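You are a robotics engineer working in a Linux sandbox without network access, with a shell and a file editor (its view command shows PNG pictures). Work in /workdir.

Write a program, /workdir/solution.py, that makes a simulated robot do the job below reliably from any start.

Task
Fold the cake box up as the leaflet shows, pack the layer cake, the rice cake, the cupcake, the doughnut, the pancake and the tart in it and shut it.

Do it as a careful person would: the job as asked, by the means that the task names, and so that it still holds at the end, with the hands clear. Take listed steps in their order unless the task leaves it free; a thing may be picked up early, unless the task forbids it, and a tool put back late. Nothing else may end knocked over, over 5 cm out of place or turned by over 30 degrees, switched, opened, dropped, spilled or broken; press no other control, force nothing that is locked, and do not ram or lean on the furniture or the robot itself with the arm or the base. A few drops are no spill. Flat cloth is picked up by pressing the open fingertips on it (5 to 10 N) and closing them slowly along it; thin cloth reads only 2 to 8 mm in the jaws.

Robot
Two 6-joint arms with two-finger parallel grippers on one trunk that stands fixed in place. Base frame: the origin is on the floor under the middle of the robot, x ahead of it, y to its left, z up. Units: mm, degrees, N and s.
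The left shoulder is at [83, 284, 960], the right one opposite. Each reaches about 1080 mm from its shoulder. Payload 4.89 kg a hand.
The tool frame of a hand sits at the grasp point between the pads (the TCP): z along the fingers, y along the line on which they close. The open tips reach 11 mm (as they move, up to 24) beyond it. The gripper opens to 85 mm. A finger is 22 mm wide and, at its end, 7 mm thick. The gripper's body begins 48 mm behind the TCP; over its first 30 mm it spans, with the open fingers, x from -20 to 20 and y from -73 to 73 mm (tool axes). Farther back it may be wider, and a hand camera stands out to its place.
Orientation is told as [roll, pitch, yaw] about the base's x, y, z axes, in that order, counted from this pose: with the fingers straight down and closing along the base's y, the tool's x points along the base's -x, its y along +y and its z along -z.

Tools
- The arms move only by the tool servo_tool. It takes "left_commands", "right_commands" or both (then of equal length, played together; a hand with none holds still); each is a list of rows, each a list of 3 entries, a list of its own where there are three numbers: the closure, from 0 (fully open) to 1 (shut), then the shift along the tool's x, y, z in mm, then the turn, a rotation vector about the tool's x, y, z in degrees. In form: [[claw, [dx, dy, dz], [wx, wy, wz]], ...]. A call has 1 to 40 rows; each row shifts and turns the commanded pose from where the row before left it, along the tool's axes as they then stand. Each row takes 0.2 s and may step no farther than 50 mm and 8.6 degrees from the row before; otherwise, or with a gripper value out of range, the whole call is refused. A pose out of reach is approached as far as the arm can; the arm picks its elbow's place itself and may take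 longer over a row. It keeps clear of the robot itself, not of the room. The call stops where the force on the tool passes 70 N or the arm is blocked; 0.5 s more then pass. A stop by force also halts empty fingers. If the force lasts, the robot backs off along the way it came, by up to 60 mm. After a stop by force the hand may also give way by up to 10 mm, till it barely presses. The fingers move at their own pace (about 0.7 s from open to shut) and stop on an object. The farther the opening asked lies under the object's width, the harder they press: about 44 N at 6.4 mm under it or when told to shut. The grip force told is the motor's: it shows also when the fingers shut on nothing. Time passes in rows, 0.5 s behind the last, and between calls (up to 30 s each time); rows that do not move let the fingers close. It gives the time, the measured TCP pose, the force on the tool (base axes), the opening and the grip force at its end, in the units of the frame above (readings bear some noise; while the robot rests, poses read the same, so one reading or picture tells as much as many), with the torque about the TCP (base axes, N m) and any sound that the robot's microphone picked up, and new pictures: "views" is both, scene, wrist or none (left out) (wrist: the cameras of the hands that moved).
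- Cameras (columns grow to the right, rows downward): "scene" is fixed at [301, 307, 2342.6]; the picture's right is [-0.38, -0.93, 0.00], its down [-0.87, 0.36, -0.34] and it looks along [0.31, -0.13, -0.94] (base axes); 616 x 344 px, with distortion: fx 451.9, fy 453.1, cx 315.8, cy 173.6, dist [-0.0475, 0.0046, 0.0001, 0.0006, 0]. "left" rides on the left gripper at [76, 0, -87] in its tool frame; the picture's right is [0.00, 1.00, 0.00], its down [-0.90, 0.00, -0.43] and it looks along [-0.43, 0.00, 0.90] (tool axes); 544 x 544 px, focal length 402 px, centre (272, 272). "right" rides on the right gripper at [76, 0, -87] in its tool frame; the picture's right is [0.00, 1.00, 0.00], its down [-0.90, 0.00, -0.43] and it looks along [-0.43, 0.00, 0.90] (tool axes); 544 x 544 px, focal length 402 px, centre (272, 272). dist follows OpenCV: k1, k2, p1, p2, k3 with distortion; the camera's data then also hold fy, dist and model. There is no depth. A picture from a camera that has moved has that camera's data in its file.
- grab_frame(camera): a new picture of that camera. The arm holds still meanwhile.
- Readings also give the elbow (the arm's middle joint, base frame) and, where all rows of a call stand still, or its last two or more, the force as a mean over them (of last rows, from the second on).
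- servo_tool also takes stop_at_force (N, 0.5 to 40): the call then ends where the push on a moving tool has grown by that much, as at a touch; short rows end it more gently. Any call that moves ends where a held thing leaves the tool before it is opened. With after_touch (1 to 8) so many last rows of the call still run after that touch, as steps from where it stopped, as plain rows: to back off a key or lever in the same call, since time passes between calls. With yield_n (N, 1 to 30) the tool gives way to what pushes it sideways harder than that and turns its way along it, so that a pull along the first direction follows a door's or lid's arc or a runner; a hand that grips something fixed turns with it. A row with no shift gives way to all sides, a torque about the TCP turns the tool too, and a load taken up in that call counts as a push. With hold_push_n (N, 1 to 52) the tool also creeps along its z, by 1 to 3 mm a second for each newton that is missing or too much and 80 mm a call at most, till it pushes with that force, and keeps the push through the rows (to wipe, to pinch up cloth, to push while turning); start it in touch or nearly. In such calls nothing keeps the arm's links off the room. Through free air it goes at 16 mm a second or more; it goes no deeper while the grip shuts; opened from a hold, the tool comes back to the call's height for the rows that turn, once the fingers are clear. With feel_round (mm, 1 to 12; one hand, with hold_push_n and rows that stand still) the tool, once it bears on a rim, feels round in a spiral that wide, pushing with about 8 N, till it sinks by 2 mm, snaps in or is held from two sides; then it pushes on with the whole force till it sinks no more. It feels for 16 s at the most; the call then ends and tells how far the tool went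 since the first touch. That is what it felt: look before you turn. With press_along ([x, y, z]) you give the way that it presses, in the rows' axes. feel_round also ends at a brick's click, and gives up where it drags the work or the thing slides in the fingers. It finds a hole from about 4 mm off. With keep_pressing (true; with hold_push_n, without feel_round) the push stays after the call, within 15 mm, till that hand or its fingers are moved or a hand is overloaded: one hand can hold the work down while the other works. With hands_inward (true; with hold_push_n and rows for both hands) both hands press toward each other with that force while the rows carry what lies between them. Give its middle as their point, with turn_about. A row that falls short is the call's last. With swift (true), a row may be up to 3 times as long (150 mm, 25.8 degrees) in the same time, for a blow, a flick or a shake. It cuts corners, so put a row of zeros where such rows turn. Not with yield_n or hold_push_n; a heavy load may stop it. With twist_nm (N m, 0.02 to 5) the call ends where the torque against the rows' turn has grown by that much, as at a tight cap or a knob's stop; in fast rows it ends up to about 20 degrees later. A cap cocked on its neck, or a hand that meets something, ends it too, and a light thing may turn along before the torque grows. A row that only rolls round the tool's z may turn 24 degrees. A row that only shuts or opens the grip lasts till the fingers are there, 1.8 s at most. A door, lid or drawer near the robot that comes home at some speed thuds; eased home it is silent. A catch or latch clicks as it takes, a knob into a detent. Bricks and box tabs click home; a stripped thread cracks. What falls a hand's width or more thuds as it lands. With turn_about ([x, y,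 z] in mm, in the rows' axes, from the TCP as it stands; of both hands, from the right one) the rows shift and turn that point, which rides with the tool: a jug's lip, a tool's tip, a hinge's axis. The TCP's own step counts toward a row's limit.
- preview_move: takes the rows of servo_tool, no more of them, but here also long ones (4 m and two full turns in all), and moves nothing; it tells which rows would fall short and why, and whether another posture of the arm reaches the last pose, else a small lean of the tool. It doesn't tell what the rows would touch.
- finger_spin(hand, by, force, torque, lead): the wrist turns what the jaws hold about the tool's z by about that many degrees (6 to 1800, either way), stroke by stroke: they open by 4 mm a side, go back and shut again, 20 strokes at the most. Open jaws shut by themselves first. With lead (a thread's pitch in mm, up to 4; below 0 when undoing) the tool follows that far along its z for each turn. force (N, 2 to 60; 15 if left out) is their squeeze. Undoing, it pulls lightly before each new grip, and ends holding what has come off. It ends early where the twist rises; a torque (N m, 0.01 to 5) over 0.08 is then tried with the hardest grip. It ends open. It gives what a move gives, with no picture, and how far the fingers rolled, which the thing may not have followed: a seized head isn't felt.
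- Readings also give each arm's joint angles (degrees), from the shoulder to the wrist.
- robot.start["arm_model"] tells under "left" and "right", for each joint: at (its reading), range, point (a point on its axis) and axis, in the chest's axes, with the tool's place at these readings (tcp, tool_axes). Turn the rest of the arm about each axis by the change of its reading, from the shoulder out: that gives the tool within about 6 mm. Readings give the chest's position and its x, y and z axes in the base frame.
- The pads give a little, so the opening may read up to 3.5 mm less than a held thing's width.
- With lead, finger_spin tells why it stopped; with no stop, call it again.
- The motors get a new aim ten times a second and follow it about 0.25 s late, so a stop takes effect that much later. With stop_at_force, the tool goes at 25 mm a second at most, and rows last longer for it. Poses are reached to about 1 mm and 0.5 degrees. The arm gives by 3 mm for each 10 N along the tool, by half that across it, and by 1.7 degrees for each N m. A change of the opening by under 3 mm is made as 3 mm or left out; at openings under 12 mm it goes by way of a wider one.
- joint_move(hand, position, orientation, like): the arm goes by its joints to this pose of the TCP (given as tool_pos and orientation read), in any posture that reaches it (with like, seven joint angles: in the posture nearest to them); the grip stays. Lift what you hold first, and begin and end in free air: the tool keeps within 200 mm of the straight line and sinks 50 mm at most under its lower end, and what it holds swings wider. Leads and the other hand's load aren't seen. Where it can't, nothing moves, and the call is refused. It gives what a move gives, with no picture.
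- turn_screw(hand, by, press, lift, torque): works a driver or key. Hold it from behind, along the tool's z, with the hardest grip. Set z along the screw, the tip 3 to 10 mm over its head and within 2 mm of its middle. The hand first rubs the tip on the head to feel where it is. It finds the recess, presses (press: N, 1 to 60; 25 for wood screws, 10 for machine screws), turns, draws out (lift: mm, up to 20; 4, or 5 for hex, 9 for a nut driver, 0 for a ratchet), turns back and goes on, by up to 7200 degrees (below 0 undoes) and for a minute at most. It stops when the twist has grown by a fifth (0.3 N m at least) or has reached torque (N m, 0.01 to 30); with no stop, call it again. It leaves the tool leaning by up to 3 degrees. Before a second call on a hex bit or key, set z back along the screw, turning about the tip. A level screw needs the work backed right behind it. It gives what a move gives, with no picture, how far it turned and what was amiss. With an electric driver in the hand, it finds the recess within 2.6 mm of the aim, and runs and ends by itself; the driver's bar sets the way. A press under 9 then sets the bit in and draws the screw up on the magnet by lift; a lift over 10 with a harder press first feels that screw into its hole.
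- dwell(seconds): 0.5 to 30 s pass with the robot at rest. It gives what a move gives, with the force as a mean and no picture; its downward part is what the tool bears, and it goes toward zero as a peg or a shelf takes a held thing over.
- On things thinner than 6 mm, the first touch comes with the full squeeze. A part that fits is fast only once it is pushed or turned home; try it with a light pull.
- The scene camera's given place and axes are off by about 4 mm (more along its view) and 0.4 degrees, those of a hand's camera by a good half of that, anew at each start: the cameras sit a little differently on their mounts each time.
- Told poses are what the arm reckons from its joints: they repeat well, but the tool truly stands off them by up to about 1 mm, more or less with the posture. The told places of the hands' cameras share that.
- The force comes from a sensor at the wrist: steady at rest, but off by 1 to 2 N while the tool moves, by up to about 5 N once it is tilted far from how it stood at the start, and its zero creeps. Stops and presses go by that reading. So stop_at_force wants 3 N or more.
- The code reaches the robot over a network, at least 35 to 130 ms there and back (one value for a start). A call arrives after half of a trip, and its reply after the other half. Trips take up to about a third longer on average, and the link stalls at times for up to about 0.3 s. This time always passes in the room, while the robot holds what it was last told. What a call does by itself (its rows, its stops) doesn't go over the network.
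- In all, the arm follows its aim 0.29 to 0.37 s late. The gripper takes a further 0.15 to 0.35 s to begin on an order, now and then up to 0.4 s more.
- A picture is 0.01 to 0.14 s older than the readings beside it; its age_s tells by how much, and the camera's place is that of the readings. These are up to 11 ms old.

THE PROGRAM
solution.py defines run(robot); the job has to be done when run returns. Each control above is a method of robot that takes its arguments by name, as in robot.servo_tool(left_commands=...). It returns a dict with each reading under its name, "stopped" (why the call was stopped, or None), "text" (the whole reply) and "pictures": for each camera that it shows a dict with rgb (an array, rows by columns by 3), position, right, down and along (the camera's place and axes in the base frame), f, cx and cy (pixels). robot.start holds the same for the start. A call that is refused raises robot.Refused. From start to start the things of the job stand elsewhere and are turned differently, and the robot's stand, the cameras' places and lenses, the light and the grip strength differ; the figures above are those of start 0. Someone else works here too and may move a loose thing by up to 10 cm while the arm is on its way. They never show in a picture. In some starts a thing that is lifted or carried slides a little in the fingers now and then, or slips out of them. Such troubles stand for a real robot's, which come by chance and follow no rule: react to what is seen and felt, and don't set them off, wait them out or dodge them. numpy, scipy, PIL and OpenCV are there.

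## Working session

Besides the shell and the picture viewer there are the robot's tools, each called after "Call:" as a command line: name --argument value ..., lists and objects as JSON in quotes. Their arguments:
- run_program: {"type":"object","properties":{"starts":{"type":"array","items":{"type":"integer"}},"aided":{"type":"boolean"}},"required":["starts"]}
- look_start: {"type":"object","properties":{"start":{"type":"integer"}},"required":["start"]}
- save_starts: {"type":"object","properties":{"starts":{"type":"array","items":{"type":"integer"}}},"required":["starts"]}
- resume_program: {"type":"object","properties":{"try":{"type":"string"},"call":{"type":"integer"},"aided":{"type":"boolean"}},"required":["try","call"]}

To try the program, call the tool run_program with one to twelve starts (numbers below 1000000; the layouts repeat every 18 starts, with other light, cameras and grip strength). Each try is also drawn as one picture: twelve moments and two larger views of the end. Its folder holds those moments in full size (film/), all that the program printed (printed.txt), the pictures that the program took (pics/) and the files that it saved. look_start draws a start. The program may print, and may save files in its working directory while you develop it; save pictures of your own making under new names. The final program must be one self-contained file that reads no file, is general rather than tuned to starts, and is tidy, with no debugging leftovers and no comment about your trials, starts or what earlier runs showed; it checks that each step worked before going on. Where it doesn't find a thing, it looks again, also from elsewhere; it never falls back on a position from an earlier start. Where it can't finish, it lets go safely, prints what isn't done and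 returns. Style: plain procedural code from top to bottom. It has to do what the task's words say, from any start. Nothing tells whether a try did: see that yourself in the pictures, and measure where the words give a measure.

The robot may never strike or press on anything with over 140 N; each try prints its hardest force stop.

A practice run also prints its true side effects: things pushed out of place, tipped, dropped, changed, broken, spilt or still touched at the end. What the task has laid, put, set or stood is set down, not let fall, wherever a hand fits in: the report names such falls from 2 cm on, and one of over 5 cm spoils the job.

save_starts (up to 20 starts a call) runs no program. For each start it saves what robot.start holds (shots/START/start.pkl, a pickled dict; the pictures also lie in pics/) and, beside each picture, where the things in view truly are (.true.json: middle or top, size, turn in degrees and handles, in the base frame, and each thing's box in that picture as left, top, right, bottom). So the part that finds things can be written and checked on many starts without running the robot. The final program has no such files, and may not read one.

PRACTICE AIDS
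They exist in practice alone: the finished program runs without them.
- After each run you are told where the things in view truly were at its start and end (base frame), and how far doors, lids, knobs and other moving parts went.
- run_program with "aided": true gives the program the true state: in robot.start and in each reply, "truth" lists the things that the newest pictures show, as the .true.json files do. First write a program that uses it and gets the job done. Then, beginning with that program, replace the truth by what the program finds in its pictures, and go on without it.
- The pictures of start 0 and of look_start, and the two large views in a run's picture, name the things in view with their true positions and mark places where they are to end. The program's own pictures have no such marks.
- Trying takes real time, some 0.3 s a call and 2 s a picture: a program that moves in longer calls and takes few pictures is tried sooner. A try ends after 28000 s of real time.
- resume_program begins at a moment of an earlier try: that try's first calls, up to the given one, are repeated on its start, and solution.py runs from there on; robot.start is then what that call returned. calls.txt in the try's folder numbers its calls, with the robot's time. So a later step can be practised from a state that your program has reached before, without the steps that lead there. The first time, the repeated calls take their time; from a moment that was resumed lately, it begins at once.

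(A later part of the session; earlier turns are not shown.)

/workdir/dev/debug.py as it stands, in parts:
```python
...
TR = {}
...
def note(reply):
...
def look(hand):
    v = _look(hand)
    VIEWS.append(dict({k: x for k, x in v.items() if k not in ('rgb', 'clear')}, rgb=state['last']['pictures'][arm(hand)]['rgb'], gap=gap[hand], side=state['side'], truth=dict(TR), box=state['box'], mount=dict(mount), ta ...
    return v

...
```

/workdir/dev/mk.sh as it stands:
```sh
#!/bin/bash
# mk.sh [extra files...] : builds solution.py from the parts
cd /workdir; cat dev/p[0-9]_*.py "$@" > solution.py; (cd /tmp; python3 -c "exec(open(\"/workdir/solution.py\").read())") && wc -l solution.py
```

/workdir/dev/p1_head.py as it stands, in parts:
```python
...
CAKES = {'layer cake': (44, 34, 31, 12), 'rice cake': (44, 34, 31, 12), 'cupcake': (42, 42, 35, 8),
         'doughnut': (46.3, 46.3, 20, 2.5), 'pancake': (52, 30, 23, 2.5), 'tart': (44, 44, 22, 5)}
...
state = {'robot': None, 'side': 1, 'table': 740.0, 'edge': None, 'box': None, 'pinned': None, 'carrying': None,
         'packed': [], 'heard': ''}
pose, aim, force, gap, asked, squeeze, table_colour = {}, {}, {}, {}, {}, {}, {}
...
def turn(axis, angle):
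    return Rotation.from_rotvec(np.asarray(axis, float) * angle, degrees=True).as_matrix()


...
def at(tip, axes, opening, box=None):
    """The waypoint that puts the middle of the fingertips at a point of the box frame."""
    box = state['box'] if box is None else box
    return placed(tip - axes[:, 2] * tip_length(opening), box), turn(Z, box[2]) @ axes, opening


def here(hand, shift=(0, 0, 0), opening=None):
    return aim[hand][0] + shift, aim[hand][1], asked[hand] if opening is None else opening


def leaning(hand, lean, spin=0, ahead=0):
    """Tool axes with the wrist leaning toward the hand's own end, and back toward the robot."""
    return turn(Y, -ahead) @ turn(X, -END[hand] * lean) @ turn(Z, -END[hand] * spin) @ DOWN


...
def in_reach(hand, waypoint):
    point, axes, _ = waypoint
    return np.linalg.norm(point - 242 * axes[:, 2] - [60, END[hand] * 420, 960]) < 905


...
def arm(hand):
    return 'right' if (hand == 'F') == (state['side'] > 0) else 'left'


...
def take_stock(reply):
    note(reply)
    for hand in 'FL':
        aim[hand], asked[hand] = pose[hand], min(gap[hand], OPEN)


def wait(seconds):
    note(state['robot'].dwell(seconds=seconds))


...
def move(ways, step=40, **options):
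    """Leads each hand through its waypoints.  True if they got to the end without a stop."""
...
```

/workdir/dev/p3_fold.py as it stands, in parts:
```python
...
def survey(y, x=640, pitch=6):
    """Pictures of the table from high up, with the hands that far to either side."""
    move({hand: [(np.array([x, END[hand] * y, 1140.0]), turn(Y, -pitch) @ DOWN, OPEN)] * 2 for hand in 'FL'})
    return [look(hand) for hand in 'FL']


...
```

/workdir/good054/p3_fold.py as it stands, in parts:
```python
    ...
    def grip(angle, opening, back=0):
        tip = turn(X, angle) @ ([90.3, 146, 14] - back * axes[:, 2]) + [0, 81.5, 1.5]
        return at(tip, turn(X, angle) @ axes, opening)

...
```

```bash
cd /workdir; python3 - <<'E'
import glob,re,collections
R=collections.defaultdict(list)
for f in sorted(glob.glob('runs/053*/grip.txt')):
    for l in open(f):
        p=l.split(); name,sq=p[0],float(p[1])
        pre,post=l.split('|')
        e=[float(x) for x in post.split('end')[1].split()]
        R[(name,sq)].append(('STOP' in pre,'STOP' in post,e,int(p[3]),l.strip()))
for k in sorted(R):
    v=R[k]; import numpy as np
    print(k,len(v),'stopclose',sum(a[0] for a in v),'stopmove',sum(a[1] for a in v),'lost',sum(a[2][2]<0.2 for a in v),'air %.2f'%np.median([a[2][2] for a in v]),'end',np.round(np.percentile([a[2][0] for a in v],[0,50,100]),1))
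for k in sorted(R):
    for a in R[k]:
        if a[0]: print(a[4])
E
```

```text
('cupca', 1.1) 18 stopclose 5 stopmove 0 lost 0 air 0.53 end [-2.4 -1.  -0.3]
('cupca', 1.6) 18 stopclose 5 stopmove 0 lost 0 air 0.61 end [-3.1 -1.5 -0.8]
('cupca', 2.1) 18 stopclose 3 stopmove 0 lost 0 air 0.97 end [-3.1 -2.  -1.4]
('dough', 1.1) 18 stopclose 0 stopmove 0 lost 3 air 0.62 end [-1.4 -0.9 -0.4]
('dough', 1.6) 18 stopclose 0 stopmove 0 lost 1 air 1.08 end [-1.8 -1.  -0.8]
('dough', 2.1) 18 stopclose 4 stopmove 1 lost 0 air 1.61 end [-3.7 -2.4 -1.1]
('layer', 1.1) 18 stopclose 2 stopmove 0 lost 3 air 0.80 end [-1.3 -0.8 -0.5]
('layer', 1.6) 18 stopclose 3 stopmove 0 lost 2 air 0.81 end [-1.6 -1.3 -0.9]
('layer', 2.1) 18 stopclose 2 stopmove 0 lost 0 air 0.89 end [-3.8 -1.9 -1.3]
('panca', 1.1) 18 stopclose 0 stopmove 0 lost 6 air 0.78 end [-1.2 -0.8  0. ]
('panca', 1.6) 18 stopclose 2 stopmove 0 lost 1 air 1.02 end [-3.4 -1.6 -1.1]
('panca', 2.1) 18 stopclose 1 stopmove 0 lost 0 air 1.05 end [-3.4 -1.9 -1.1]
('rice', 1.1) 18 stopclose 1 stopmove 0 lost 2 air 0.86 end [-2.9 -0.8  0.1]
('rice', 1.6) 18 stopclose 3 stopmove 0 lost 3 air 0.97 end [-2.8 -1.6 -1.2]
('rice', 2.1) 18 stopclose 2 stopmove 0 lost 1 air 1.06 end [-3.  -2.2 -1.6]
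('tart', 1.1) 15 stopclose 0 stopmove 0 lost 2 air 0.45 end [-1.2 -0.8 -0.3]
('tart', 1.6) 15 stopclose 1 stopmove 0 lost 0 air 0.60 end [-3.1 -1.6 -1.2]
('tart', 2.1) 15 stopclose 2 stopmove 0 lost 0 air 0.80 end [-4.  -2.  -1.7]
cupca 1.1 42 0 40.9/0.1STOP6 40.9/0.5 | 40.9/0.6 end -1.1 0.30 0.47
cupca 1.1 42 1 40.3/0.0STOP5 40.3/0.2 | 40.3/0.0 end -0.7 0.20 0.35
cupca 1.1 42 0 41.2/0.6STOP7 41.2/0.3 | 41.2/0.6 end -0.8 0.40 0.38
cupca 1.1 42 0 41.0/0.0STOP5 41.0/0.0 | 41.0/0.3 end -1.0 0.35 0.65
cupca 1.1 42 0 41.0/0.5STOP7 41.0/0.0 | 41.0/0.6 end -1.0 0.25 0.53
cupca 1.6 42 0 40.8/0.0STOP7 40.8/0.3 | 40.8/0.4 end -1.2 0.40 0.35
cupca 1.6 42 0 40.8/0.1STOP7 40.8/0.1 | 40.8/0.6 end -1.2 0.15 0.45
cupca 1.6 42 1 40.0/0.0STOP6 40.0/0.6 | 40.0/1.1 end -1.0 0.60 0.55
cupca 1.6 42 0 41.2/0.5STOP7 41.2/0.3 | 41.2/0.3 end -0.8 0.20 0.30
cupca 1.6 42 0 41.0/0.5STOP5 41.0/0.4 | 41.0/0.5 end -1.0 0.30 0.62
cupca 2.1 42 0 40.3/0.0STOP6 40.3/0.2 | 40.3/0.4 end -1.7 0.10 0.30
cupca 2.1 42 1 39.6/0.2STOP8 39.6/0.7 | 39.6/0.8 end -1.4 0.35 0.65
cupca 2.1 42 0 40.9/1.5STOP8 40.3/1.2 | 40.3/0.9 end -1.7 1.00 1.05
dough 2.1 46.5 0 44.6/0.0STOP5 45.4/0.6 | 45.4/1.8 end -1.1 0.85 1.40
dough 2.1 46.5 0 44.8/0.0STOP4 45.1/1.0 | 45.1/1.6 end -1.4 1.30 1.40
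dough 2.1 46.5 0 44.9/0.0STOP5 45.2/0.8 | 52.8/1.5STOP2 end -1.6 4.50 2.88
dough 2.1 46.5 0 44.5/0.0STOP7 45.2/0.5 | 43.9/0.8 end -2.6 1.65 0.40
layer 1.1 34 0 32.8/0.3STOP7 33.1/0.5 | 33.1/0.7 end -1.2 0.75 0.85
layer 1.1 34 0 32.8/0.1STOP7 33.1/1.0 | 33.1/0.8 end -0.9 1.00 0.80
layer 1.6 34 0 32.5/0.1STOP5 32.5/0.0 | 32.5/0.1 end -1.5 0.10 0.08
layer 1.6 34 0 32.8/0.1STOP5 32.8/0.8 | 33.1/0.9 end -0.9 1.00 0.90
layer 1.6 34 0 32.3/0.1STOP5 32.7/1.0 | 32.7/0.4 end -1.3 0.85 0.75
layer 2.1 34 0 32.0/0.0STOP6 32.4/0.3 | 32.4/1.0 end -1.6 0.30 0.80
layer 2.1 34 1 31.0/0.0STOP7 31.3/0.6 | 31.3/0.4 end -1.7 0.50 0.43
panca 1.6 30 0 28.4/0.0STOP5 28.8/0.5 | 28.8/0.3 end -1.2 0.80 0.35
panca 1.6 30 0 28.5/0.0STOP5 28.5/0.0 | 28.5/0.0 end -1.5 0.00 0.03
panca 2.1 30 0 27.9/0.1STOP6 28.3/0.2 | 28.3/0.7 end -1.1 0.60 0.95
rice  1.1 34 0 32.8/0.3STOP7 32.8/0.1 | 32.8/0.5 end -0.9 0.25 0.90
rice  1.6 34 0 32.5/0.1STOP8 32.5/0.1 | 32.5/0.1 end -1.5 0.05 0.08
rice  1.6 34 0 32.8/0.0STOP7 33.1/0.7 | 33.1/1.1 end -1.2 0.50 1.05
rice  1.6 34 0 32.8/0.2STOP6 33.1/1.1 | 32.8/0.9 end -1.2 0.80 0.78
rice  2.1 34 0 31.6/0.1STOP6 31.9/0.2 | 31.9/0.9 end -2.4 0.65 0.75
rice  2.1 34 0 32.8/0.7STOP7 32.8/1.3 | 32.4/0.8 end -1.6 1.05 0.85
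tart 1.6 44 0 42.8/0.5STOP6 42.8/0.5 | 42.8/0.5 end -1.2 0.85 0.38
tart 2.1 44 0 42.1/0.1STOP6 42.1/0.3 | 42.1/0.3 end -1.9 0.25 0.50
tart 2.1 44 0 50.7/1.2STOP6 42.0/1.3 | 42.0/0.9 end -2.0 1.00 0.85
```

```bash
cd /workdir; cat > dev/exp_grip4.py <<'E'

def resumed(robot):
    state['robot'] = robot
    take_stock(robot.start)
    state['box'] = np.zeros(3)
    for y in (380, 520):
        survey(y, 660)
    out = open('grip.txt', 'w')
    rng = np.random.default_rng(int(abs(robot.start['left_tool_pos'][0]) * 10) + 5)
    def raw(hand, openings):
        r = note(robot.servo_tool(**{arm(hand) + '_commands': [[float(1 - o / 85.3), [0, 0, 0], [0, 0, 0]] for o in openings]}, views='none'))
        asked[hand] = openings[-1]
        return bool(r['stopped'])
    def mean_sq(hand, n):
        v = []
        for i in range(n):
            wait(0.5); v.append(squeeze[hand])
        return np.mean(v)
    levels = [*rng.permutation([1.0, 1.4, 1.9]), *rng.permutation([1.0, 1.4, 1.9])]
    for name, squash in zip(('layer cake', 'rice cake', 'pancake', 'cupcake', 'doughnut', 'tart'), levels):
        t = TR[name]; c = np.array(t['centre'], float); hand = 'L' if c[1] > 0 else 'F'
        across = CAKES[name][1]
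        frame = np.array([c[0], c[1], (t['yaw'] + 90) % 180 - 90]); axes = leaning(hand, 0, 0, 0)
        above = lambda z, opening=across + 16, y=0, yaw=0: at(np.array([0, y, z]), turn(Z, yaw) @ axes, opening, frame)
        if not in_reach(hand, above(85)):
            axes = leaning(hand, 0, 0, 12)
            if not in_reach(hand, above(85)): continue
        move({hand: [above(140)] * 2}); look(hand)
        t = TR[name]; c = np.array(t['centre'], float)
        frame = np.array([c[0], c[1], (t['yaw'] + 90) % 180 - 90])
        h = 10 + CAKES[name][3] + (2 if axes[0, 2] else 0)
        move({hand: [above(60), above(h)]}, step=15)
        misses, y, yaw = 0, 0, 0
        for n in range(60):
            off, twist, high, pre = rng.choice([0, 1]), rng.choice([0, 1]), rng.choice([0, 1]), rng.choice([3.2 - squash, 3, 8])
            y = y + off * (1.5 if y <= 0 else -1.5); yaw = yaw + twist * (4 if yaw <= 0 else -4)
            z = h + high * {'layer cake': 9, 'rice cake': 9, 'cupcake': -4, 'tart': 6}.get(name, 3)
            move({hand: [here(hand, opening=across + 11.5), above(z, across + 11.5, y, yaw)]})
            stop = raw(hand, [across + pre] * 2 + [across - squash] * 5)
            g, s = gap[hand] - across, squeeze[hand]
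            m = mean_sq(hand, 3) if s < 0.35 else s
            print(name[:5].strip(), squash, n, off, twist, high, '%.1f' % pre, int(stop), '%.1f %.1f %.2f' % (g, s, m), file=out, flush=True)
            misses = misses + 1 if m < 0.17 else 0
            if misses == 4: break
        move({hand: [here(hand, opening=across + 8), above(h, across + 8, y, yaw)]})
        stop = raw(hand, [across + 3] * 2 + [across - 2.0 - (misses == 4)] * 5)
        print('END', name[:5].strip(), squash, n + 1, misses == 4, int(stop), '%.1f %.2f' % (gap[hand] - across, mean_sq(hand, 6)), file=out, flush=True)
        raw(hand, [across + 14] * 2)
        take_stock(robot.dwell(seconds=0.5))
        move({hand: [above(60, across + 14), above(170)]}, step=20)
E
dev/mk.sh dev/debug.py dev/exp_grip4.py
```

```text
1246 solution.py
```

Call:
run_program --starts '[0,1,4,7,10,12,11,14,15,9,17,13]' --aided true

```text
start 0: the program ran to its end; ended at 1282 s after 735 calls; force stops 0; side effects: kuih pancake broken; picture: runs/057_start0/film.png
truly, at the start (base frame, mm): cake box middle [842.0, 8.0, 741.0], turned 17.0 degrees; layer cake middle [879.0, 631.0, 765.0], turned 155.0 degrees; cake box inside top [841.0, 10.0, 743.0], turned 17.0 degrees; rice cake middle [758.0, -331.0, 765.0], turned -52.0 degrees; cupcake middle [831.0, 561.0, 767.0], turned 143.0 degrees; doughnut middle [833.0, -290.0, 760.0], turned -64.0 degrees; pancake middle [782.0, 491.0, 761.0], turned 158.0 degrees; tart middle [908.0, -250.0, 761.0], turned -49.0 degrees; cake box lid flap middle [751.0, 297.0, 741.0], turned to 0.0 degrees (shut 90.0, open 0.0); cake box left lid wing middle [674.0, 175.0, 741.0], turned to 0.0 degrees (shut 90.0, open 0.0); cake box lid middle [780.0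, 205.0, 741.0], turned to 0.0 degrees (shut 90.0, open 0.0); leaf board middle [831.0, 561.0, 745.0], turned 148.0 degrees; cake box right lid wing middle [885.0, 241.0, 741.0], turned to 0.0 degrees (shut 90.0, open 0.0); cake box left back ear middle [695.0, 72.0, 741.0], turned to 0.0 degrees (shut 90.0, open 0.0); cake box back wall middle [810.0, 109.0, 741.0], turned to -0.0 degrees (shut 90.0, open 0.0)
truly, at the end (base frame, mm): cake box middle [842.0, 8.0, 741.0], turned 17.0 degrees; layer cake middle [880.0, 632.0, 765.0], turned 155.0 degrees; cake box inside top [841.0, 10.0, 743.0], turned 17.0 degrees; rice cake middle [758.0, -330.0, 765.0], turned -48.0 degrees; cupcake middle [832.0, 562.0, 767.0], turned 131.0 degrees; doughnut middle [835.0, -290.0, 760.0], turned -61.0 degrees; pancake middle [781.0, 491.0, 761.0], turned 162.0 degrees; tart middle [908.0, -248.0, 761.0], turned -57.0 degrees; leaf board middle [831.0, 561.0, 745.0], turned 148.0 degrees; leaf board middle [833.0, -290.0, 745.0], turned -59.0 degrees; cake box inner wall middle [890.0, -145.0, 741.0], turned to 0.0 degrees (shut 90.0, open 0.0); cake box wall top middle [882.0, -119.0, 741.0], turned to -0.0 degrees (shut 90.0, open 0.0); cake box front wall middle [873.0, -93.0, 741.0], turned to -0.0 degrees (shut 90.0, open 0.0); cake box left front ear middle [759.0, -130.0, 741.0], turned to -0.0 degrees (shut 90.0, open 0.0); cake box right front ear middle [989.0, -58.0, 741.0], turned to -0.0 degrees (shut 90.0, open 0.0); cake box lid flap middle [751.0, 297.0, 741.0], turned to 0.0 degrees (shut 90.0, open 0.0)
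truly, parts that move: cake box lid flap turns from 90 (shut) to 0 (open) degrees: 0 at the start, 0 to 0 on the way, 0 at the end; cake box left lid wing turns from 90 (shut) to 0 (open) degrees: 0 at the start, 0 to 0 on the way, 0 at the end; cake box lid turns from 90 (shut) to 0 (open) degrees: 0 at the start, 0 to 0 on the way, 0 at the end; cake box right lid wing turns from 90 (shut) to 0 (open) degrees: 0 at the start, 0 to 0 on the way, 0 at the end; cake box left back ear turns from 90 (shut) to 0 (open) degrees: 0 at the start, 0 to 0 on the way, 0 at the end; cake box back wall turns from 90 (shut) to 0 (open) degrees: -0 at the start, -0 to -0 on the way, -0 at the end; cake box left front ear turns from 90 (shut) to 0 (open) degrees: -0 at the start, -0 to -0 on the way, -0 at the end; cake box inner wall turns from 90 (shut) to 0 (open) degrees: 0 at the start, 0 to 0 on the way, 0 at the end

start 1: the program ran to its end; ended at 1528 s after 885 calls; force stops 0; side effects: none; picture: runs/057_start1/film.png
truly, at the start (base frame, mm): cake box middle [784.0, 136.0, 741.0], turned 169.0 degrees; layer cake middle [862.0, 413.0, 765.0], turned 65.0 degrees; cake box inside top [783.0, 134.0, 743.0], turned 169.0 degrees; rice cake middle [798.0, -318.0, 765.0], turned -73.0 degrees; cupcake middle [792.0, 461.0, 767.0], turned 53.0 degrees; doughnut middle [882.0, -307.0, 760.0], turned -85.0 degrees; pancake middle [722.0, 510.0, 761.0], turned 68.0 degrees; tart middle [967.0, -296.0, 761.0], turned -70.0 degrees; cake box right front ear middle [685.0, 264.0, 741.0], turned to -0.0 degrees (shut 90.0, open 0.0); cake box right side middle [665.0, 158.0, 741.0], turned to 0.0 degrees (shut 90.0, open 0.0); cake box inner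 wall middle [813.0, 293.0, 741.0], turned to 0.0 degrees (shut 90.0, open 0.0); cake box wall top middle [808.0, 267.0, 741.0], turned to -0.0 degrees (shut 90.0, open 0.0); cake box front wall middle [803.0, 240.0, 741.0], turned to -0.0 degrees (shut 90.0, open 0.0); leaf board middle [792.0, 461.0, 745.0], turned 58.0 degrees; cake box right back ear middle [646.0, 55.0, 741.0], turned to 0.0 degrees (shut 90.0, open 0.0); cake box lid flap middle [729.0, -161.0, 741.0], turned to 0.0 degrees (shut 90.0, open 0.0)
truly, at the end (base frame, mm): cake box middle [784.0, 136.0, 741.0], turned 169.0 degrees; layer cake middle [861.0, 414.0, 765.0], turned 69.0 degrees; cake box inside top [783.0, 134.0, 743.0], turned 169.0 degrees; rice cake middle [800.0, -316.0, 765.0], turned -73.0 degrees; cupcake middle [792.0, 461.0, 767.0], turned 47.0 degrees; doughnut middle [884.0, -310.0, 760.0], turned -81.0 degrees; pancake middle [723.0, 512.0, 761.0], turned 72.0 degrees; tart middle [967.0, -296.0, 761.0], turned -70.0 degrees; leaf board middle [883.0, -307.0, 745.0], turned -80.0 degrees; leaf board middle [792.0, 461.0, 745.0], turned 58.0 degrees; cake box inner wall middle [813.0, 293.0, 741.0], turned to 0.0 degrees (shut 90.0, open 0.0); cake box wall top middle [808.0, 267.0, 741.0], turned to -0.0 degrees (shut 90.0, open 0.0); cake box lid flap middle [729.0, -161.0, 741.0], turned to 0.0 degrees (shut 90.0, open 0.0); cake box left lid wing middle [854.0, -90.0, 741.0], turned to 0.0 degrees (shut 90.0, open 0.0); cake box front wall middle [803.0, 240.0, 741.0], turned to -0.0 degrees (shut 90.0, open 0.0); cake box right front ear middle [685.0, 264.0, 741.0], turned to -0.0 degrees (shut 90.0, open 0.0)
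truly, parts that move: cake box right front ear turns from 90 (shut) to 0 (open) degrees: -0 at the start, -0 to -0 on the way, -0 at the end; cake box right side turns from 90 (shut) to 0 (open) degrees: 0 at the start, 0 to 0 on the way, 0 at the end; cake box inner wall turns from 90 (shut) to 0 (open) degrees: 0 at the start, 0 to 0 on the way, 0 at the end; cake box wall top turns from 90 (shut) to 0 (open) degrees: -0 at the start, -0 to -0 on the way, -0 at the end; cake box front wall turns from 90 (shut) to 0 (open) degrees: -0 at the start, -0 to -0 on the way, -0 at the end; cake box right back ear turns from 90 (shut) to 0 (open) degrees: 0 at the start, 0 to 0 on the way, 0 at the end; cake box lid flap turns from 90 (shut) to 0 (open) degrees: 0 at the start, 0 to 0 on the way, 0 at the end; cake box left front ear turns from 90 (shut) to 0 (open) degrees: -0 at the start, -0 to -0 on the way, -0 at the end

start 4: the program ran to its end; ended at 1854 s after 1118 calls; force stops 0; side effects: none; picture: runs/057_start4/film.png
truly, at the start (base frame, mm): cake box middle [738.0, 53.0, 741.0], turned 171.0 degrees; layer cake middle [756.0, 562.0, 765.0], turned -133.0 degrees; cake box inside top [737.0, 51.0, 743.0], turned 171.0 degrees; rice cake middle [827.0, -518.0, 765.0], turned 7.0 degrees; cupcake middle [807.0, 494.0, 767.0], turned -145.0 degrees; doughnut middle [831.0, -433.0, 760.0], turned -5.0 degrees; pancake middle [858.0, 426.0, 761.0], turned -130.0 degrees; tart middle [834.0, -348.0, 761.0], turned 10.0 degrees; cake box right front ear middle [635.0, 177.0, 741.0], turned to -0.0 degrees (shut 90.0, open 0.0); cake box right lid wing middle [596.0, -137.0, 741.0], turned to 0.0 degrees (shut 90.0, open 0.0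); cake box lid flap middle [690.0, -246.0, 741.0], turned to 0.0 degrees (shut 90.0, open 0.0); cake box inner wall middle [763.0, 211.0, 741.0], turned to -0.0 degrees (shut 90.0, open 0.0); cake box wall top middle [758.0, 184.0, 741.0], turned to -0.0 degrees (shut 90.0, open 0.0); cake box lid middle [705.0, -151.0, 741.0], turned to -0.0 degrees (shut 90.0, open 0.0); cake box front wall middle [754.0, 157.0, 741.0], turned to -0.0 degrees (shut 90.0, open 0.0); cake box right side middle [619.0, 71.0, 741.0], turned to 0.0 degrees (shut 90.0, open 0.0)
truly, at the end (base frame, mm): cake box middle [738.0, 53.0, 741.0], turned 171.0 degrees; layer cake middle [757.0, 563.0, 765.0], turned -133.0 degrees; cake box inside top [737.0, 51.0, 743.0], turned 171.0 degrees; rice cake middle [832.0, -516.0, 765.0], turned 11.0 degrees; cupcake middle [809.0, 493.0, 767.0], turned -159.0 degrees; doughnut middle [831.0, -433.0, 760.0], turned -2.0 degrees; pancake middle [862.0, 431.0, 761.0], turned -130.0 degrees; tart middle [835.0, -346.0, 761.0], turned 0.0 degrees; leaf board middle [807.0, 494.0, 745.0], turned -140.0 degrees; leaf board middle [831.0, -433.0, 745.0], turned 0.0 degrees; cake box lid flap middle [690.0, -246.0, 741.0], turned to 0.0 degrees (shut 90.0, open 0.0); cake box left lid wing middle [814.0, -172.0, 741.0], turned to 0.0 degrees (shut 90.0, open 0.0); cake box lid middle [705.0, -151.0, 741.0], turned to -0.0 degrees (shut 90.0, open 0.0); cake box left back ear middle [840.0, -70.0, 741.0], turned to 0.0 degrees (shut 90.0, open 0.0); cake box inner wall middle [763.0, 211.0, 741.0], turned to -0.0 degrees (shut 90.0, open 0.0); cake box wall top middle [758.0, 184.0, 741.0], turned to -0.0 degrees (shut 90.0, open 0.0)
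truly, parts that move: cake box right front ear turns from 90 (shut) to 0 (open) degrees: -0 at the start, -0 to -0 on the way, -0 at the end; cake box right lid wing turns from 90 (shut) to 0 (open) degrees: 0 at the start, 0 to 0 on the way, 0 at the end; cake box lid flap turns from 90 (shut) to 0 (open) degrees: 0 at the start, 0 to 0 on the way, 0 at the end; cake box inner wall turns from 90 (shut) to 0 (open) degrees: -0 at the start, -0 to -0 on the way, -0 at the end; cake box wall top turns from 90 (shut) to 0 (open) degrees: -0 at the start, -0 to -0 on the way, -0 at the end; cake box lid turns from 90 (shut) to 0 (open) degrees: -0 at the start, -0 to -0 on the way, -0 at the end; cake box front wall turns from 90 (shut) to 0 (open) degrees: -0 at the start, -0 to -0 on the way, -0 at the end; cake box right side turns from 90 (shut) to 0 (open) degrees: 0 at the start, 0 to 0 on the way, 0 at the end

start 7: the program ran to its end; ended at 1531 s after 909 calls; force stops 1, the hardest at 70 N; side effects: kuih layer broken; picture: runs/057_start7/film.png
truly, at the start (base frame, mm): cake box middle [763.0, 57.0, 741.0], turned -159.0 degrees; layer cake middle [757.0, 322.0, 765.0], turned 11.0 degrees; cake box inside top [764.0, 56.0, 743.0], turned -159.0 degrees; rice cake middle [911.0, -385.0, 765.0], turned 157.0 degrees; cupcake middle [755.0, 407.0, 767.0], turned -1.0 degrees; doughnut middle [864.0, -457.0, 760.0], turned 145.0 degrees; pancake middle [752.0, 493.0, 761.0], turned 14.0 degrees; tart middle [818.0, -528.0, 761.0], turned 160.0 degrees; leaf board middle [755.0, 407.0, 745.0], turned 4.0 degrees; cake box inner wall middle [706.0, 207.0, 741.0], turned to 0.0 degrees (shut 90.0, open 0.0); cake box wall top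 middle [716.0, 182.0, 741.0], turned to -0.0 degrees (shut 90.0, open 0.0); cake box front wall middle [725.0, 156.0, 741.0], turned to -0.0 degrees (shut 90.0, open 0.0); cake box left front ear middle [837.0, 200.0, 741.0], turned to -0.0 degrees (shut 90.0, open 0.0); cake box right front ear middle [612.0, 114.0, 741.0], turned to -0.0 degrees (shut 90.0, open 0.0); cake box right lid wing middle [735.0, -178.0, 741.0], turned to 0.0 degrees (shut 90.0, open 0.0); cake box right back ear middle [688.0, -84.0, 741.0], turned to 0.0 degrees (shut 90.0, open 0.0)
truly, at the end (base frame, mm): cake box middle [763.0, 57.0, 741.0], turned -159.0 degrees; layer cake middle [788.0, 327.0, 763.0], turned -11.0 degrees; cake box inside top [764.0, 56.0, 743.0], turned -159.0 degrees; rice cake middle [910.0, -384.0, 765.0], turned 157.0 degrees; cupcake middle [755.0, 408.0, 767.0], turned -15.0 degrees; doughnut middle [865.0, -457.0, 760.0], turned 149.0 degrees; pancake middle [752.0, 494.0, 761.0], turned 14.0 degrees; tart middle [818.0, -528.0, 761.0], turned 149.0 degrees; leaf board middle [755.0, 407.0, 745.0], turned 4.0 degrees; leaf board middle [864.0, -457.0, 745.0], turned 150.0 degrees; cake box inner wall middle [706.0, 207.0, 741.0], turned to 0.0 degrees (shut 90.0, open 0.0); cake box left front ear middle [837.0, 200.0, 741.0], turned to -0.0 degrees (shut 90.0, open 0.0); cake box wall top middle [716.0, 182.0, 741.0], turned to -0.0 degrees (shut 90.0, open 0.0); cake box front wall middle [725.0, 156.0, 741.0], turned to -0.0 degrees (shut 90.0, open 0.0); cake box lid flap middle [871.0, -225.0, 741.0], turned to 0.0 degrees (shut 90.0, open 0.0); cake box right front ear middle [612.0, 114.0, 741.0], turned to -0.0 degrees (shut 90.0, open 0.0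)
truly, parts that move: cake box inner wall turns from 90 (shut) to 0 (open) degrees: 0 at the start, 0 to 0 on the way, 0 at the end; cake box wall top turns from 90 (shut) to 0 (open) degrees: -0 at the start, -0 to -0 on the way, -0 at the end; cake box front wall turns from 90 (shut) to 0 (open) degrees: -0 at the start, -0 to -0 on the way, -0 at the end; cake box left front ear turns from 90 (shut) to 0 (open) degrees: -0 at the start, -0 to -0 on the way, -0 at the end; cake box right front ear turns from 90 (shut) to 0 (open) degrees: -0 at the start, -0 to -0 on the way, -0 at the end; cake box right lid wing turns from 90 (shut) to 0 (open) degrees: 0 at the start, 0 to 0 on the way, 0 at the end; cake box right back ear turns from 90 (shut) to 0 (open) degrees: 0 at the start, 0 to 0 on the way, 0 at the end; cake box left side turns from 90 (shut) to 0 (open) degrees: 0 at the start, 0 to 0 on the way, 0 at the end

start 10: the program ran to its end; ended at 1863 s after 1056 calls; force stops 0; side effects: none; picture: runs/057_start10/film.png
truly, at the start (base frame, mm): cake box middle [794.0, 93.0, 741.0], turned 23.0 degrees; layer cake middle [949.0, 456.0, 765.0], turned 67.0 degrees; cake box inside top [794.0, 95.0, 743.0], turned 23.0 degrees; rice cake middle [774.0, -281.0, 765.0], turned -84.0 degrees; cupcake middle [878.0, 502.0, 767.0], turned 55.0 degrees; doughnut middle [859.0, -287.0, 760.0], turned -96.0 degrees; pancake middle [806.0, 548.0, 761.0], turned 70.0 degrees; tart middle [943.0, -293.0, 761.0], turned -81.0 degrees; cake box lid middle [713.0, 283.0, 741.0], turned to -0.0 degrees (shut 90.0, open 0.0); cake box lid flap middle [676.0, 371.0, 741.0], turned to 0.0 degrees (shut 90.0, open 0.0); cake box left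 lid wing middle [610.0, 243.0, 741.0], turned to 0.0 degrees (shut 90.0, open 0.0); cake box back wall middle [753.0, 191.0, 741.0], turned to -0.0 degrees (shut 90.0, open 0.0); cake box right lid wing middle [814.0, 329.0, 741.0], turned to 0.0 degrees (shut 90.0, open 0.0); cake box left back ear middle [642.0, 143.0, 741.0], turned to 0.0 degrees (shut 90.0, open 0.0); cake box right back ear middle [864.0, 237.0, 741.0], turned to 0.0 degrees (shut 90.0, open 0.0); cake box left side middle [683.0, 46.0, 741.0], turned to 0.0 degrees (shut 90.0, open 0.0)
truly, at the end (base frame, mm): cake box middle [794.0, 93.0, 741.0], turned 23.0 degrees; layer cake middle [949.0, 455.0, 765.0], turned 71.0 degrees; cake box inside top [794.0, 95.0, 743.0], turned 23.0 degrees; rice cake middle [776.0, -282.0, 765.0], turned -84.0 degrees; cupcake middle [877.0, 502.0, 767.0], turned 44.0 degrees; doughnut middle [857.0, -306.0, 759.0], turned -96.0 degrees; pancake middle [805.0, 551.0, 761.0], turned 70.0 degrees; tart middle [944.0, -292.0, 761.0], turned -92.0 degrees; leaf board middle [878.0, 502.0, 745.0], turned 60.0 degrees; leaf board middle [859.0, -287.0, 745.0], turned -91.0 degrees; cake box right lid wing middle [814.0, 329.0, 741.0], turned to 0.0 degrees (shut 90.0, open 0.0); cake box lid flap middle [676.0, 371.0, 741.0], turned to 0.0 degrees (shut 90.0, open 0.0); cake box inner wall middle [857.0, -54.0, 741.0], turned to -0.0 degrees (shut 90.0, open 0.0); cake box right back ear middle [864.0, 237.0, 741.0], turned to 0.0 degrees (shut 90.0, open 0.0); cake box lid middle [713.0, 283.0, 741.0], turned to -0.0 degrees (shut 90.0, open 0.0); cake box wall top middle [846.0, -29.0, 741.0], turned to -0.0 degrees (shut 90.0, open 0.0)
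truly, parts that move: cake box lid turns from 90 (shut) to 0 (open) degrees: -0 at the start, -0 to -0 on the way, -0 at the end; cake box lid flap turns from 90 (shut) to 0 (open) degrees: 0 at the start, 0 to 0 on the way, 0 at the end; cake box left lid wing turns from 90 (shut) to 0 (open) degrees: 0 at the start, 0 to 0 on the way, 0 at the end; cake box back wall turns from 90 (shut) to 0 (open) degrees: -0 at the start, -0 to -0 on the way, -0 at the end; cake box right lid wing turns from 90 (shut) to 0 (open) degrees: 0 at the start, 0 to 0 on the way, 0 at the end; cake box left back ear turns from 90 (shut) to 0 (open) degrees: 0 at the start, 0 to 0 on the way, 0 at the end; cake box right back ear turns from 90 (shut) to 0 (open) degrees: 0 at the start, 0 to 0 on the way, 0 at the end; cake box left side turns from 90 (shut) to 0 (open) degrees: 0 at the start, 0 to 0 on the way, 0 at the end

start 12: the program ran to its end; ended at 1665 s after 1016 calls; force stops 0; side effects: none; picture: runs/057_start12/film.png
truly, at the start (base frame, mm): cake box middle [768.0, 37.0, 741.0], turned -179.0 degrees; layer cake middle [779.0, 330.0, 765.0], turned -80.0 degrees; cake box inside top [769.0, 36.0, 743.0], turned -179.0 degrees; rice cake middle [744.0, -498.0, 765.0], turned -107.0 degrees; cupcake middle [864.0, 330.0, 767.0], turned -92.0 degrees; doughnut middle [820.0, -536.0, 760.0], turned -119.0 degrees; pancake middle [950.0, 330.0, 761.0], turned -77.0 degrees; tart middle [897.0, -573.0, 761.0], turned -104.0 degrees; cake box right front ear middle [645.0, 142.0, 741.0], turned to -0.0 degrees (shut 90.0, open 0.0); cake box wall top middle [765.0, 171.0, 741.0], turned to -0.0 degrees (shut 90.0, open 0.0); cake box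 front wall middle [766.0, 143.0, 741.0], turned to -0.0 degrees (shut 90.0, open 0.0); cake box inner wall middle [765.0, 197.0, 741.0], turned to 0.0 degrees (shut 90.0, open 0.0); cake box right side middle [648.0, 35.0, 741.0], turned to 0.0 degrees (shut 90.0, open 0.0); cake box lid flap middle [776.0, -265.0, 741.0], turned to 0.0 degrees (shut 90.0, open 0.0); cake box right back ear middle [651.0, -71.0, 741.0], turned to 0.0 degrees (shut 90.0, open 0.0); cake box left front ear middle [886.0, 148.0, 741.0], turned to -0.0 degrees (shut 90.0, open 0.0)
truly, at the end (base frame, mm): cake box middle [768.0, 37.0, 741.0], turned -179.0 degrees; layer cake middle [780.0, 330.0, 765.0], turned -76.0 degrees; cake box inside top [769.0, 36.0, 743.0], turned -179.0 degrees; rice cake middle [742.0, -500.0, 765.0], turned -107.0 degrees; cupcake middle [863.0, 330.0, 767.0], turned -104.0 degrees; doughnut middle [820.0, -535.0, 760.0], turned -115.0 degrees; pancake middle [951.0, 326.0, 761.0], turned -73.0 degrees; tart middle [895.0, -573.0, 761.0], turned -115.0 degrees; leaf board middle [864.0, 330.0, 745.0], turned -87.0 degrees; leaf board middle [821.0, -536.0, 745.0], turned -114.0 degrees; cake box inner wall middle [765.0, 197.0, 741.0], turned to 0.0 degrees (shut 90.0, open 0.0); cake box left front ear middle [886.0, 148.0, 741.0], turned to -0.0 degrees (shut 90.0, open 0.0); cake box wall top middle [765.0, 171.0, 741.0], turned to -0.0 degrees (shut 90.0, open 0.0); cake box front wall middle [766.0, 143.0, 741.0], turned to -0.0 degrees (shut 90.0, open 0.0); market basket middle [1150.0, 370.0, 795.0], turned -95.0 degrees; cake box right front ear middle [645.0, 142.0, 741.0], turned to -0.0 degrees (shut 90.0, open 0.0)
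truly, parts that move: cake box right front ear turns from 90 (shut) to 0 (open) degrees: -0 at the start, -0 to -0 on the way, -0 at the end; cake box wall top turns from 90 (shut) to 0 (open) degrees: -0 at the start, -0 to -0 on the way, -0 at the end; cake box front wall turns from 90 (shut) to 0 (open) degrees: -0 at the start, -0 to -0 on the way, -0 at the end; cake box inner wall turns from 90 (shut) to 0 (open) degrees: 0 at the start, 0 to 0 on the way, 0 at the end; cake box right side turns from 90 (shut) to 0 (open) degrees: 0 at the start, 0 to 0 on the way, 0 at the end; cake box lid flap turns from 90 (shut) to 0 (open) degrees: 0 at the start, 0 to 0 on the way, 0 at the end; cake box right back ear turns from 90 (shut) to 0 (open) degrees: 0 at the start, 0 to 0 on the way, 0 at the end; cake box left front ear turns from 90 (shut) to 0 (open) degrees: -0 at the start, -0 to -0 on the way, -0 at the end

start 11: the program ran to its end; ended at 1356 s after 827 calls; force stops 0; side effects: kuih layer broken; picture: runs/057_start11/film.png
truly, at the start (base frame, mm): cake box middle [819.0, -74.0, 741.0], turned 5.0 degrees; layer cake middle [748.0, 389.0, 765.0], turned -114.0 degrees; cake box inside top [819.0, -72.0, 743.0], turned 5.0 degrees; rice cake middle [804.0, -566.0, 765.0], turned 22.0 degrees; cupcake middle [819.0, 342.0, 767.0], turned -126.0 degrees; doughnut middle [786.0, -483.0, 760.0], turned 10.0 degrees; pancake middle [889.0, 294.0, 761.0], turned -111.0 degrees; tart middle [768.0, -400.0, 761.0], turned 25.0 degrees; cake box left lid wing middle [692.0, 126.0, 741.0], turned to 0.0 degrees (shut 90.0, open 0.0); cake box lid flap middle [794.0, 227.0, 741.0], turned to 0.0 degrees (shut 90.0, open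 0.0); cake box lid middle [802.0, 132.0, 741.0], turned to 0.0 degrees (shut 90.0, open 0.0); cake box left back ear middle [690.0, 21.0, 741.0], turned to 0.0 degrees (shut 90.0, open 0.0); cake box left front ear middle [708.0, -191.0, 741.0], turned to -0.0 degrees (shut 90.0, open 0.0); leaf board middle [819.0, 342.0, 745.0], turned -121.0 degrees; cake box inner wall middle [832.0, -233.0, 741.0], turned to 0.0 degrees (shut 90.0, open 0.0); cake box wall top middle [830.0, -207.0, 741.0], turned to -0.0 degrees (shut 90.0, open 0.0)
truly, at the end (base frame, mm): cake box middle [819.0, -74.0, 741.0], turned 5.0 degrees; layer cake middle [747.0, 391.0, 762.0], turned -110.0 degrees; cake box inside top [819.0, -72.0, 743.0], turned 5.0 degrees; rice cake middle [805.0, -567.0, 765.0], turned 23.0 degrees; cupcake middle [819.0, 343.0, 767.0], turned -141.0 degrees; doughnut middle [784.0, -483.0, 760.0], turned 10.0 degrees; pancake middle [888.0, 293.0, 761.0], turned -111.0 degrees; tart middle [768.0, -399.0, 761.0], turned 12.0 degrees; leaf board middle [819.0, 342.0, 745.0], turned -121.0 degrees; leaf board middle [786.0, -483.0, 745.0], turned 15.0 degrees; cake box lid flap middle [794.0, 227.0, 741.0], turned to 0.0 degrees (shut 90.0, open 0.0); cake box inner wall middle [832.0, -233.0, 741.0], turned to 0.0 degrees (shut 90.0, open 0.0); cake box wall top middle [830.0, -207.0, 741.0], turned to -0.0 degrees (shut 90.0, open 0.0); cake box lid middle [802.0, 132.0, 741.0], turned to 0.0 degrees (shut 90.0, open 0.0); cake box left front ear middle [708.0, -191.0, 741.0], turned to -0.0 degrees (shut 90.0, open 0.0); cake box right lid wing middle [912.0, 144.0, 741.0], turned to 0.0 degrees (shut 90.0, open 0.0)
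truly, parts that move: cake box left lid wing turns from 90 (shut) to 0 (open) degrees: 0 at the start, 0 to 0 on the way, 0 at the end; cake box lid flap turns from 90 (shut) to 0 (open) degrees: 0 at the start, 0 to 0 on the way, 0 at the end; cake box lid turns from 90 (shut) to 0 (open) degrees: 0 at the start, 0 to 0 on the way, 0 at the end; cake box left back ear turns from 90 (shut) to 0 (open) degrees: 0 at the start, 0 to 0 on the way, 0 at the end; cake box left front ear turns from 90 (shut) to 0 (open) degrees: -0 at the start, -0 to -0 on the way, -0 at the end; cake box inner wall turns from 90 (shut) to 0 (open) degrees: 0 at the start, 0 to 0 on the way, 0 at the end; cake box wall top turns from 90 (shut) to 0 (open) degrees: -0 at the start, -0 to -0 on the way, -0 at the end; cake box right lid wing turns from 90 (shut) to 0 (open) degrees: 0 at the start, 0 to 0 on the way, 0 at the end

start 14: the program ran to its end; ended at 1714 s after 1019 calls; force stops 0; side effects: kuih layer broken; kuih rice broken; picture: runs/057_start14/film.png
truly, at the start (base frame, mm): cake box middle [818.0, 131.0, 741.0], turned 170.0 degrees; layer cake middle [751.0, 419.0, 765.0], turned -31.0 degrees; cake box inside top [818.0, 129.0, 743.0], turned 170.0 degrees; rice cake middle [829.0, -448.0, 765.0], turned -17.0 degrees; cupcake middle [807.0, 483.0, 767.0], turned -43.0 degrees; doughnut middle [867.0, -372.0, 760.0], turned -29.0 degrees; pancake middle [862.0, 548.0, 761.0], turned -28.0 degrees; tart middle [905.0, -295.0, 761.0], turned -14.0 degrees; cake box right front ear middle [718.0, 257.0, 741.0], turned to -0.0 degrees (shut 90.0, open 0.0); cake box inner wall middle [845.0, 288.0, 741.0], turned to 0.0 degrees (shut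 90.0, open 0.0); leaf board middle [807.0, 483.0, 745.0], turned -38.0 degrees; cake box wall top middle [841.0, 262.0, 741.0], turned to -0.0 degrees (shut 90.0, open 0.0); cake box front wall middle [836.0, 235.0, 741.0], turned to -0.0 degrees (shut 90.0, open 0.0); cake box right side middle [699.0, 151.0, 741.0], turned to 0.0 degrees (shut 90.0, open 0.0); cake box right back ear middle [682.0, 47.0, 741.0], turned to 0.0 degrees (shut 90.0, open 0.0); cake box left front ear middle [955.0, 216.0, 741.0], turned to -0.0 degrees (shut 90.0, open 0.0)
truly, at the end (base frame, mm): cake box middle [818.0, 131.0, 741.0], turned 170.0 degrees; layer cake middle [751.0, 419.0, 765.0], turned -27.0 degrees; cake box inside top [818.0, 129.0, 743.0], turned 170.0 degrees; rice cake middle [854.0, -452.0, 761.0], turned -18.0 degrees; cupcake middle [807.0, 483.0, 767.0], turned -54.0 degrees; doughnut middle [867.0, -373.0, 760.0], turned -29.0 degrees; pancake middle [863.0, 547.0, 761.0], turned -28.0 degrees; tart middle [908.0, -292.0, 761.0], turned -26.0 degrees; leaf board middle [806.0, 483.0, 745.0], turned -38.0 degrees; leaf board middle [869.0, -371.0, 745.0], turned -24.0 degrees; cake box lid flap middle [768.0, -167.0, 741.0], turned to 0.0 degrees (shut 90.0, open 0.0); cake box inner wall middle [845.0, 288.0, 741.0], turned to 0.0 degrees (shut 90.0, open 0.0); cake box left lid wing middle [892.0, -94.0, 741.0], turned to 0.0 degrees (shut 90.0, open 0.0); cake box wall top middle [841.0, 262.0, 741.0], turned to -0.0 degrees (shut 90.0, open 0.0); cake box right front ear middle [718.0, 257.0, 741.0], turned to -0.0 degrees (shut 90.0, open 0.0); cake box front wall middle [836.0, 235.0, 741.0], turned to -0.0 degrees (shut 90.0, open 0.0)
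truly, parts that move: cake box right front ear turns from 90 (shut) to 0 (open) degrees: -0 at the start, -0 to -0 on the way, -0 at the end; cake box inner wall turns from 90 (shut) to 0 (open) degrees: 0 at the start, 0 to 0 on the way, 0 at the end; cake box wall top turns from 90 (shut) to 0 (open) degrees: -0 at the start, -0 to -0 on the way, -0 at the end; cake box front wall turns from 90 (shut) to 0 (open) degrees: -0 at the start, -0 to -0 on the way, -0 at the end; cake box right side turns from 90 (shut) to 0 (open) degrees: 0 at the start, 0 to 0 on the way, 0 at the end; cake box right back ear turns from 90 (shut) to 0 (open) degrees: 0 at the start, 0 to 0 on the way, 0 at the end; cake box left front ear turns from 90 (shut) to 0 (open) degrees: -0 at the start, -0 to -0 on the way, -0 at the end; cake box left side turns from 90 (shut) to 0 (open) degrees: 0 at the start, 0 to 0 on the way, 0 at the end

start 15: the program ran to its end; ended at 1584 s after 913 calls; force stops 0; side effects: none; picture: runs/057_start15/film.png
truly, at the start (base frame, mm): cake box middle [772.0, 45.0, 741.0], turned -161.0 degrees; layer cake middle [873.0, 461.0, 765.0], turned 106.0 degrees; cake box inside top [773.0, 44.0, 743.0], turned -161.0 degrees; rice cake middle [837.0, -469.0, 765.0], turned 47.0 degrees; cupcake middle [788.0, 451.0, 767.0], turned 94.0 degrees; doughnut middle [785.0, -401.0, 760.0], turned 35.0 degrees; pancake middle [703.0, 442.0, 761.0], turned 109.0 degrees; tart middle [733.0, -334.0, 761.0], turned 50.0 degrees; cake box inner wall middle [720.0, 197.0, 741.0], turned to 0.0 degrees (shut 90.0, open 0.0); cake box wall top middle [729.0, 171.0, 741.0], turned to -0.0 degrees (shut 90.0, open 0.0); leaf board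 middle [785.0, -401.0, 745.0], turned 40.0 degrees; cake box front wall middle [738.0, 145.0, 741.0], turned to -0.0 degrees (shut 90.0, open 0.0); cake box right front ear middle [623.0, 108.0, 741.0], turned to -0.0 degrees (shut 90.0, open 0.0); cake box right lid wing middle [736.0, -189.0, 741.0], turned to 0.0 degrees (shut 90.0, open 0.0); cake box left front ear middle [851.0, 186.0, 741.0], turned to -0.0 degrees (shut 90.0, open 0.0); cake box lid flap middle [870.0, -241.0, 741.0], turned to 0.0 degrees (shut 90.0, open 0.0)
truly, at the end (base frame, mm): cake box middle [772.0, 45.0, 741.0], turned -161.0 degrees; layer cake middle [873.0, 461.0, 765.0], turned 110.0 degrees; cake box inside top [773.0, 44.0, 743.0], turned -161.0 degrees; rice cake middle [835.0, -472.0, 765.0], turned 51.0 degrees; cupcake middle [788.0, 451.0, 767.0], turned 91.0 degrees; doughnut middle [784.0, -402.0, 760.0], turned 37.0 degrees; pancake middle [703.0, 441.0, 761.0], turned 109.0 degrees; tart middle [734.0, -335.0, 761.0], turned 39.0 degrees; leaf board middle [788.0, 452.0, 745.0], turned 99.0 degrees; leaf board middle [786.0, -402.0, 745.0], turned 40.0 degrees; cake box right lid wing middle [736.0, -189.0, 741.0], turned to 0.0 degrees (shut 90.0, open 0.0); cake box lid flap middle [870.0, -241.0, 741.0], turned to 0.0 degrees (shut 90.0, open 0.0); cake box lid middle [839.0, -150.0, 741.0], turned to 0.0 degrees (shut 90.0, open 0.0); cake box right back ear middle [692.0, -93.0, 741.0], turned to 0.0 degrees (shut 90.0, open 0.0); cake box inner wall middle [720.0, 197.0, 741.0], turned to 0.0 degrees (shut 90.0, open 0.0); cake box left front ear middle [851.0, 186.0, 741.0], turned to -0.0 degrees (shut 90.0, open 0.0)
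truly, parts that move: cake box inner wall turns from 90 (shut) to 0 (open) degrees: 0 at the start, 0 to 0 on the way, 0 at the end; cake box wall top turns from 90 (shut) to 0 (open) degrees: -0 at the start, -0 to -0 on the way, -0 at the end; cake box front wall turns from 90 (shut) to 0 (open) degrees: -0 at the start, -0 to -0 on the way, -0 at the end; cake box right front ear turns from 90 (shut) to 0 (open) degrees: -0 at the start, -0 to -0 on the way, -0 at the end; cake box right lid wing turns from 90 (shut) to 0 (open) degrees: 0 at the start, 0 to 0 on the way, 0 at the end; cake box left front ear turns from 90 (shut) to 0 (open) degrees: -0 at the start, -0 to -0 on the way, -0 at the end; cake box lid flap turns from 90 (shut) to 0 (open) degrees: 0 at the start, 0 to 0 on the way, 0 at the end; cake box left side turns from 90 (shut) to 0 (open) degrees: 0 at the start, 0 to 0 on the way, 0 at the end

start 9: the program ran to its end; ended at 1690 s after 995 calls; force stops 0; side effects: none; picture: runs/057_start9/film.png
truly, at the start (base frame, mm): cake box middle [801.0, 7.0, 741.0], turned 158.0 degrees; layer cake middle [928.0, 481.0, 765.0], turned 126.0 degrees; cake box inside top [800.0, 5.0, 743.0], turned 158.0 degrees; rice cake middle [860.0, -359.0, 765.0], turned 149.0 degrees; cupcake middle [851.0, 443.0, 767.0], turned 114.0 degrees; doughnut middle [804.0, -424.0, 760.0], turned 137.0 degrees; pancake middle [775.0, 405.0, 761.0], turned 129.0 degrees; tart middle [748.0, -488.0, 761.0], turned 152.0 degrees; cake box right lid wing middle [620.0, -146.0, 741.0], turned to 0.0 degrees (shut 90.0, open 0.0); cake box right back ear middle [650.0, -46.0, 741.0], turned to 0.0 degrees (shut 90.0, open 0.0); cake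 box lid flap middle [689.0, -274.0, 741.0], turned to 0.0 degrees (shut 90.0, open 0.0); cake box lid middle [724.0, -185.0, 741.0], turned to 0.0 degrees (shut 90.0, open 0.0); cake box back wall middle [761.0, -91.0, 741.0], turned to -0.0 degrees (shut 90.0, open 0.0); cake box right side middle [689.0, 52.0, 741.0], turned to 0.0 degrees (shut 90.0, open 0.0); cake box left lid wing middle [826.0, -228.0, 741.0], turned to 0.0 degrees (shut 90.0, open 0.0)
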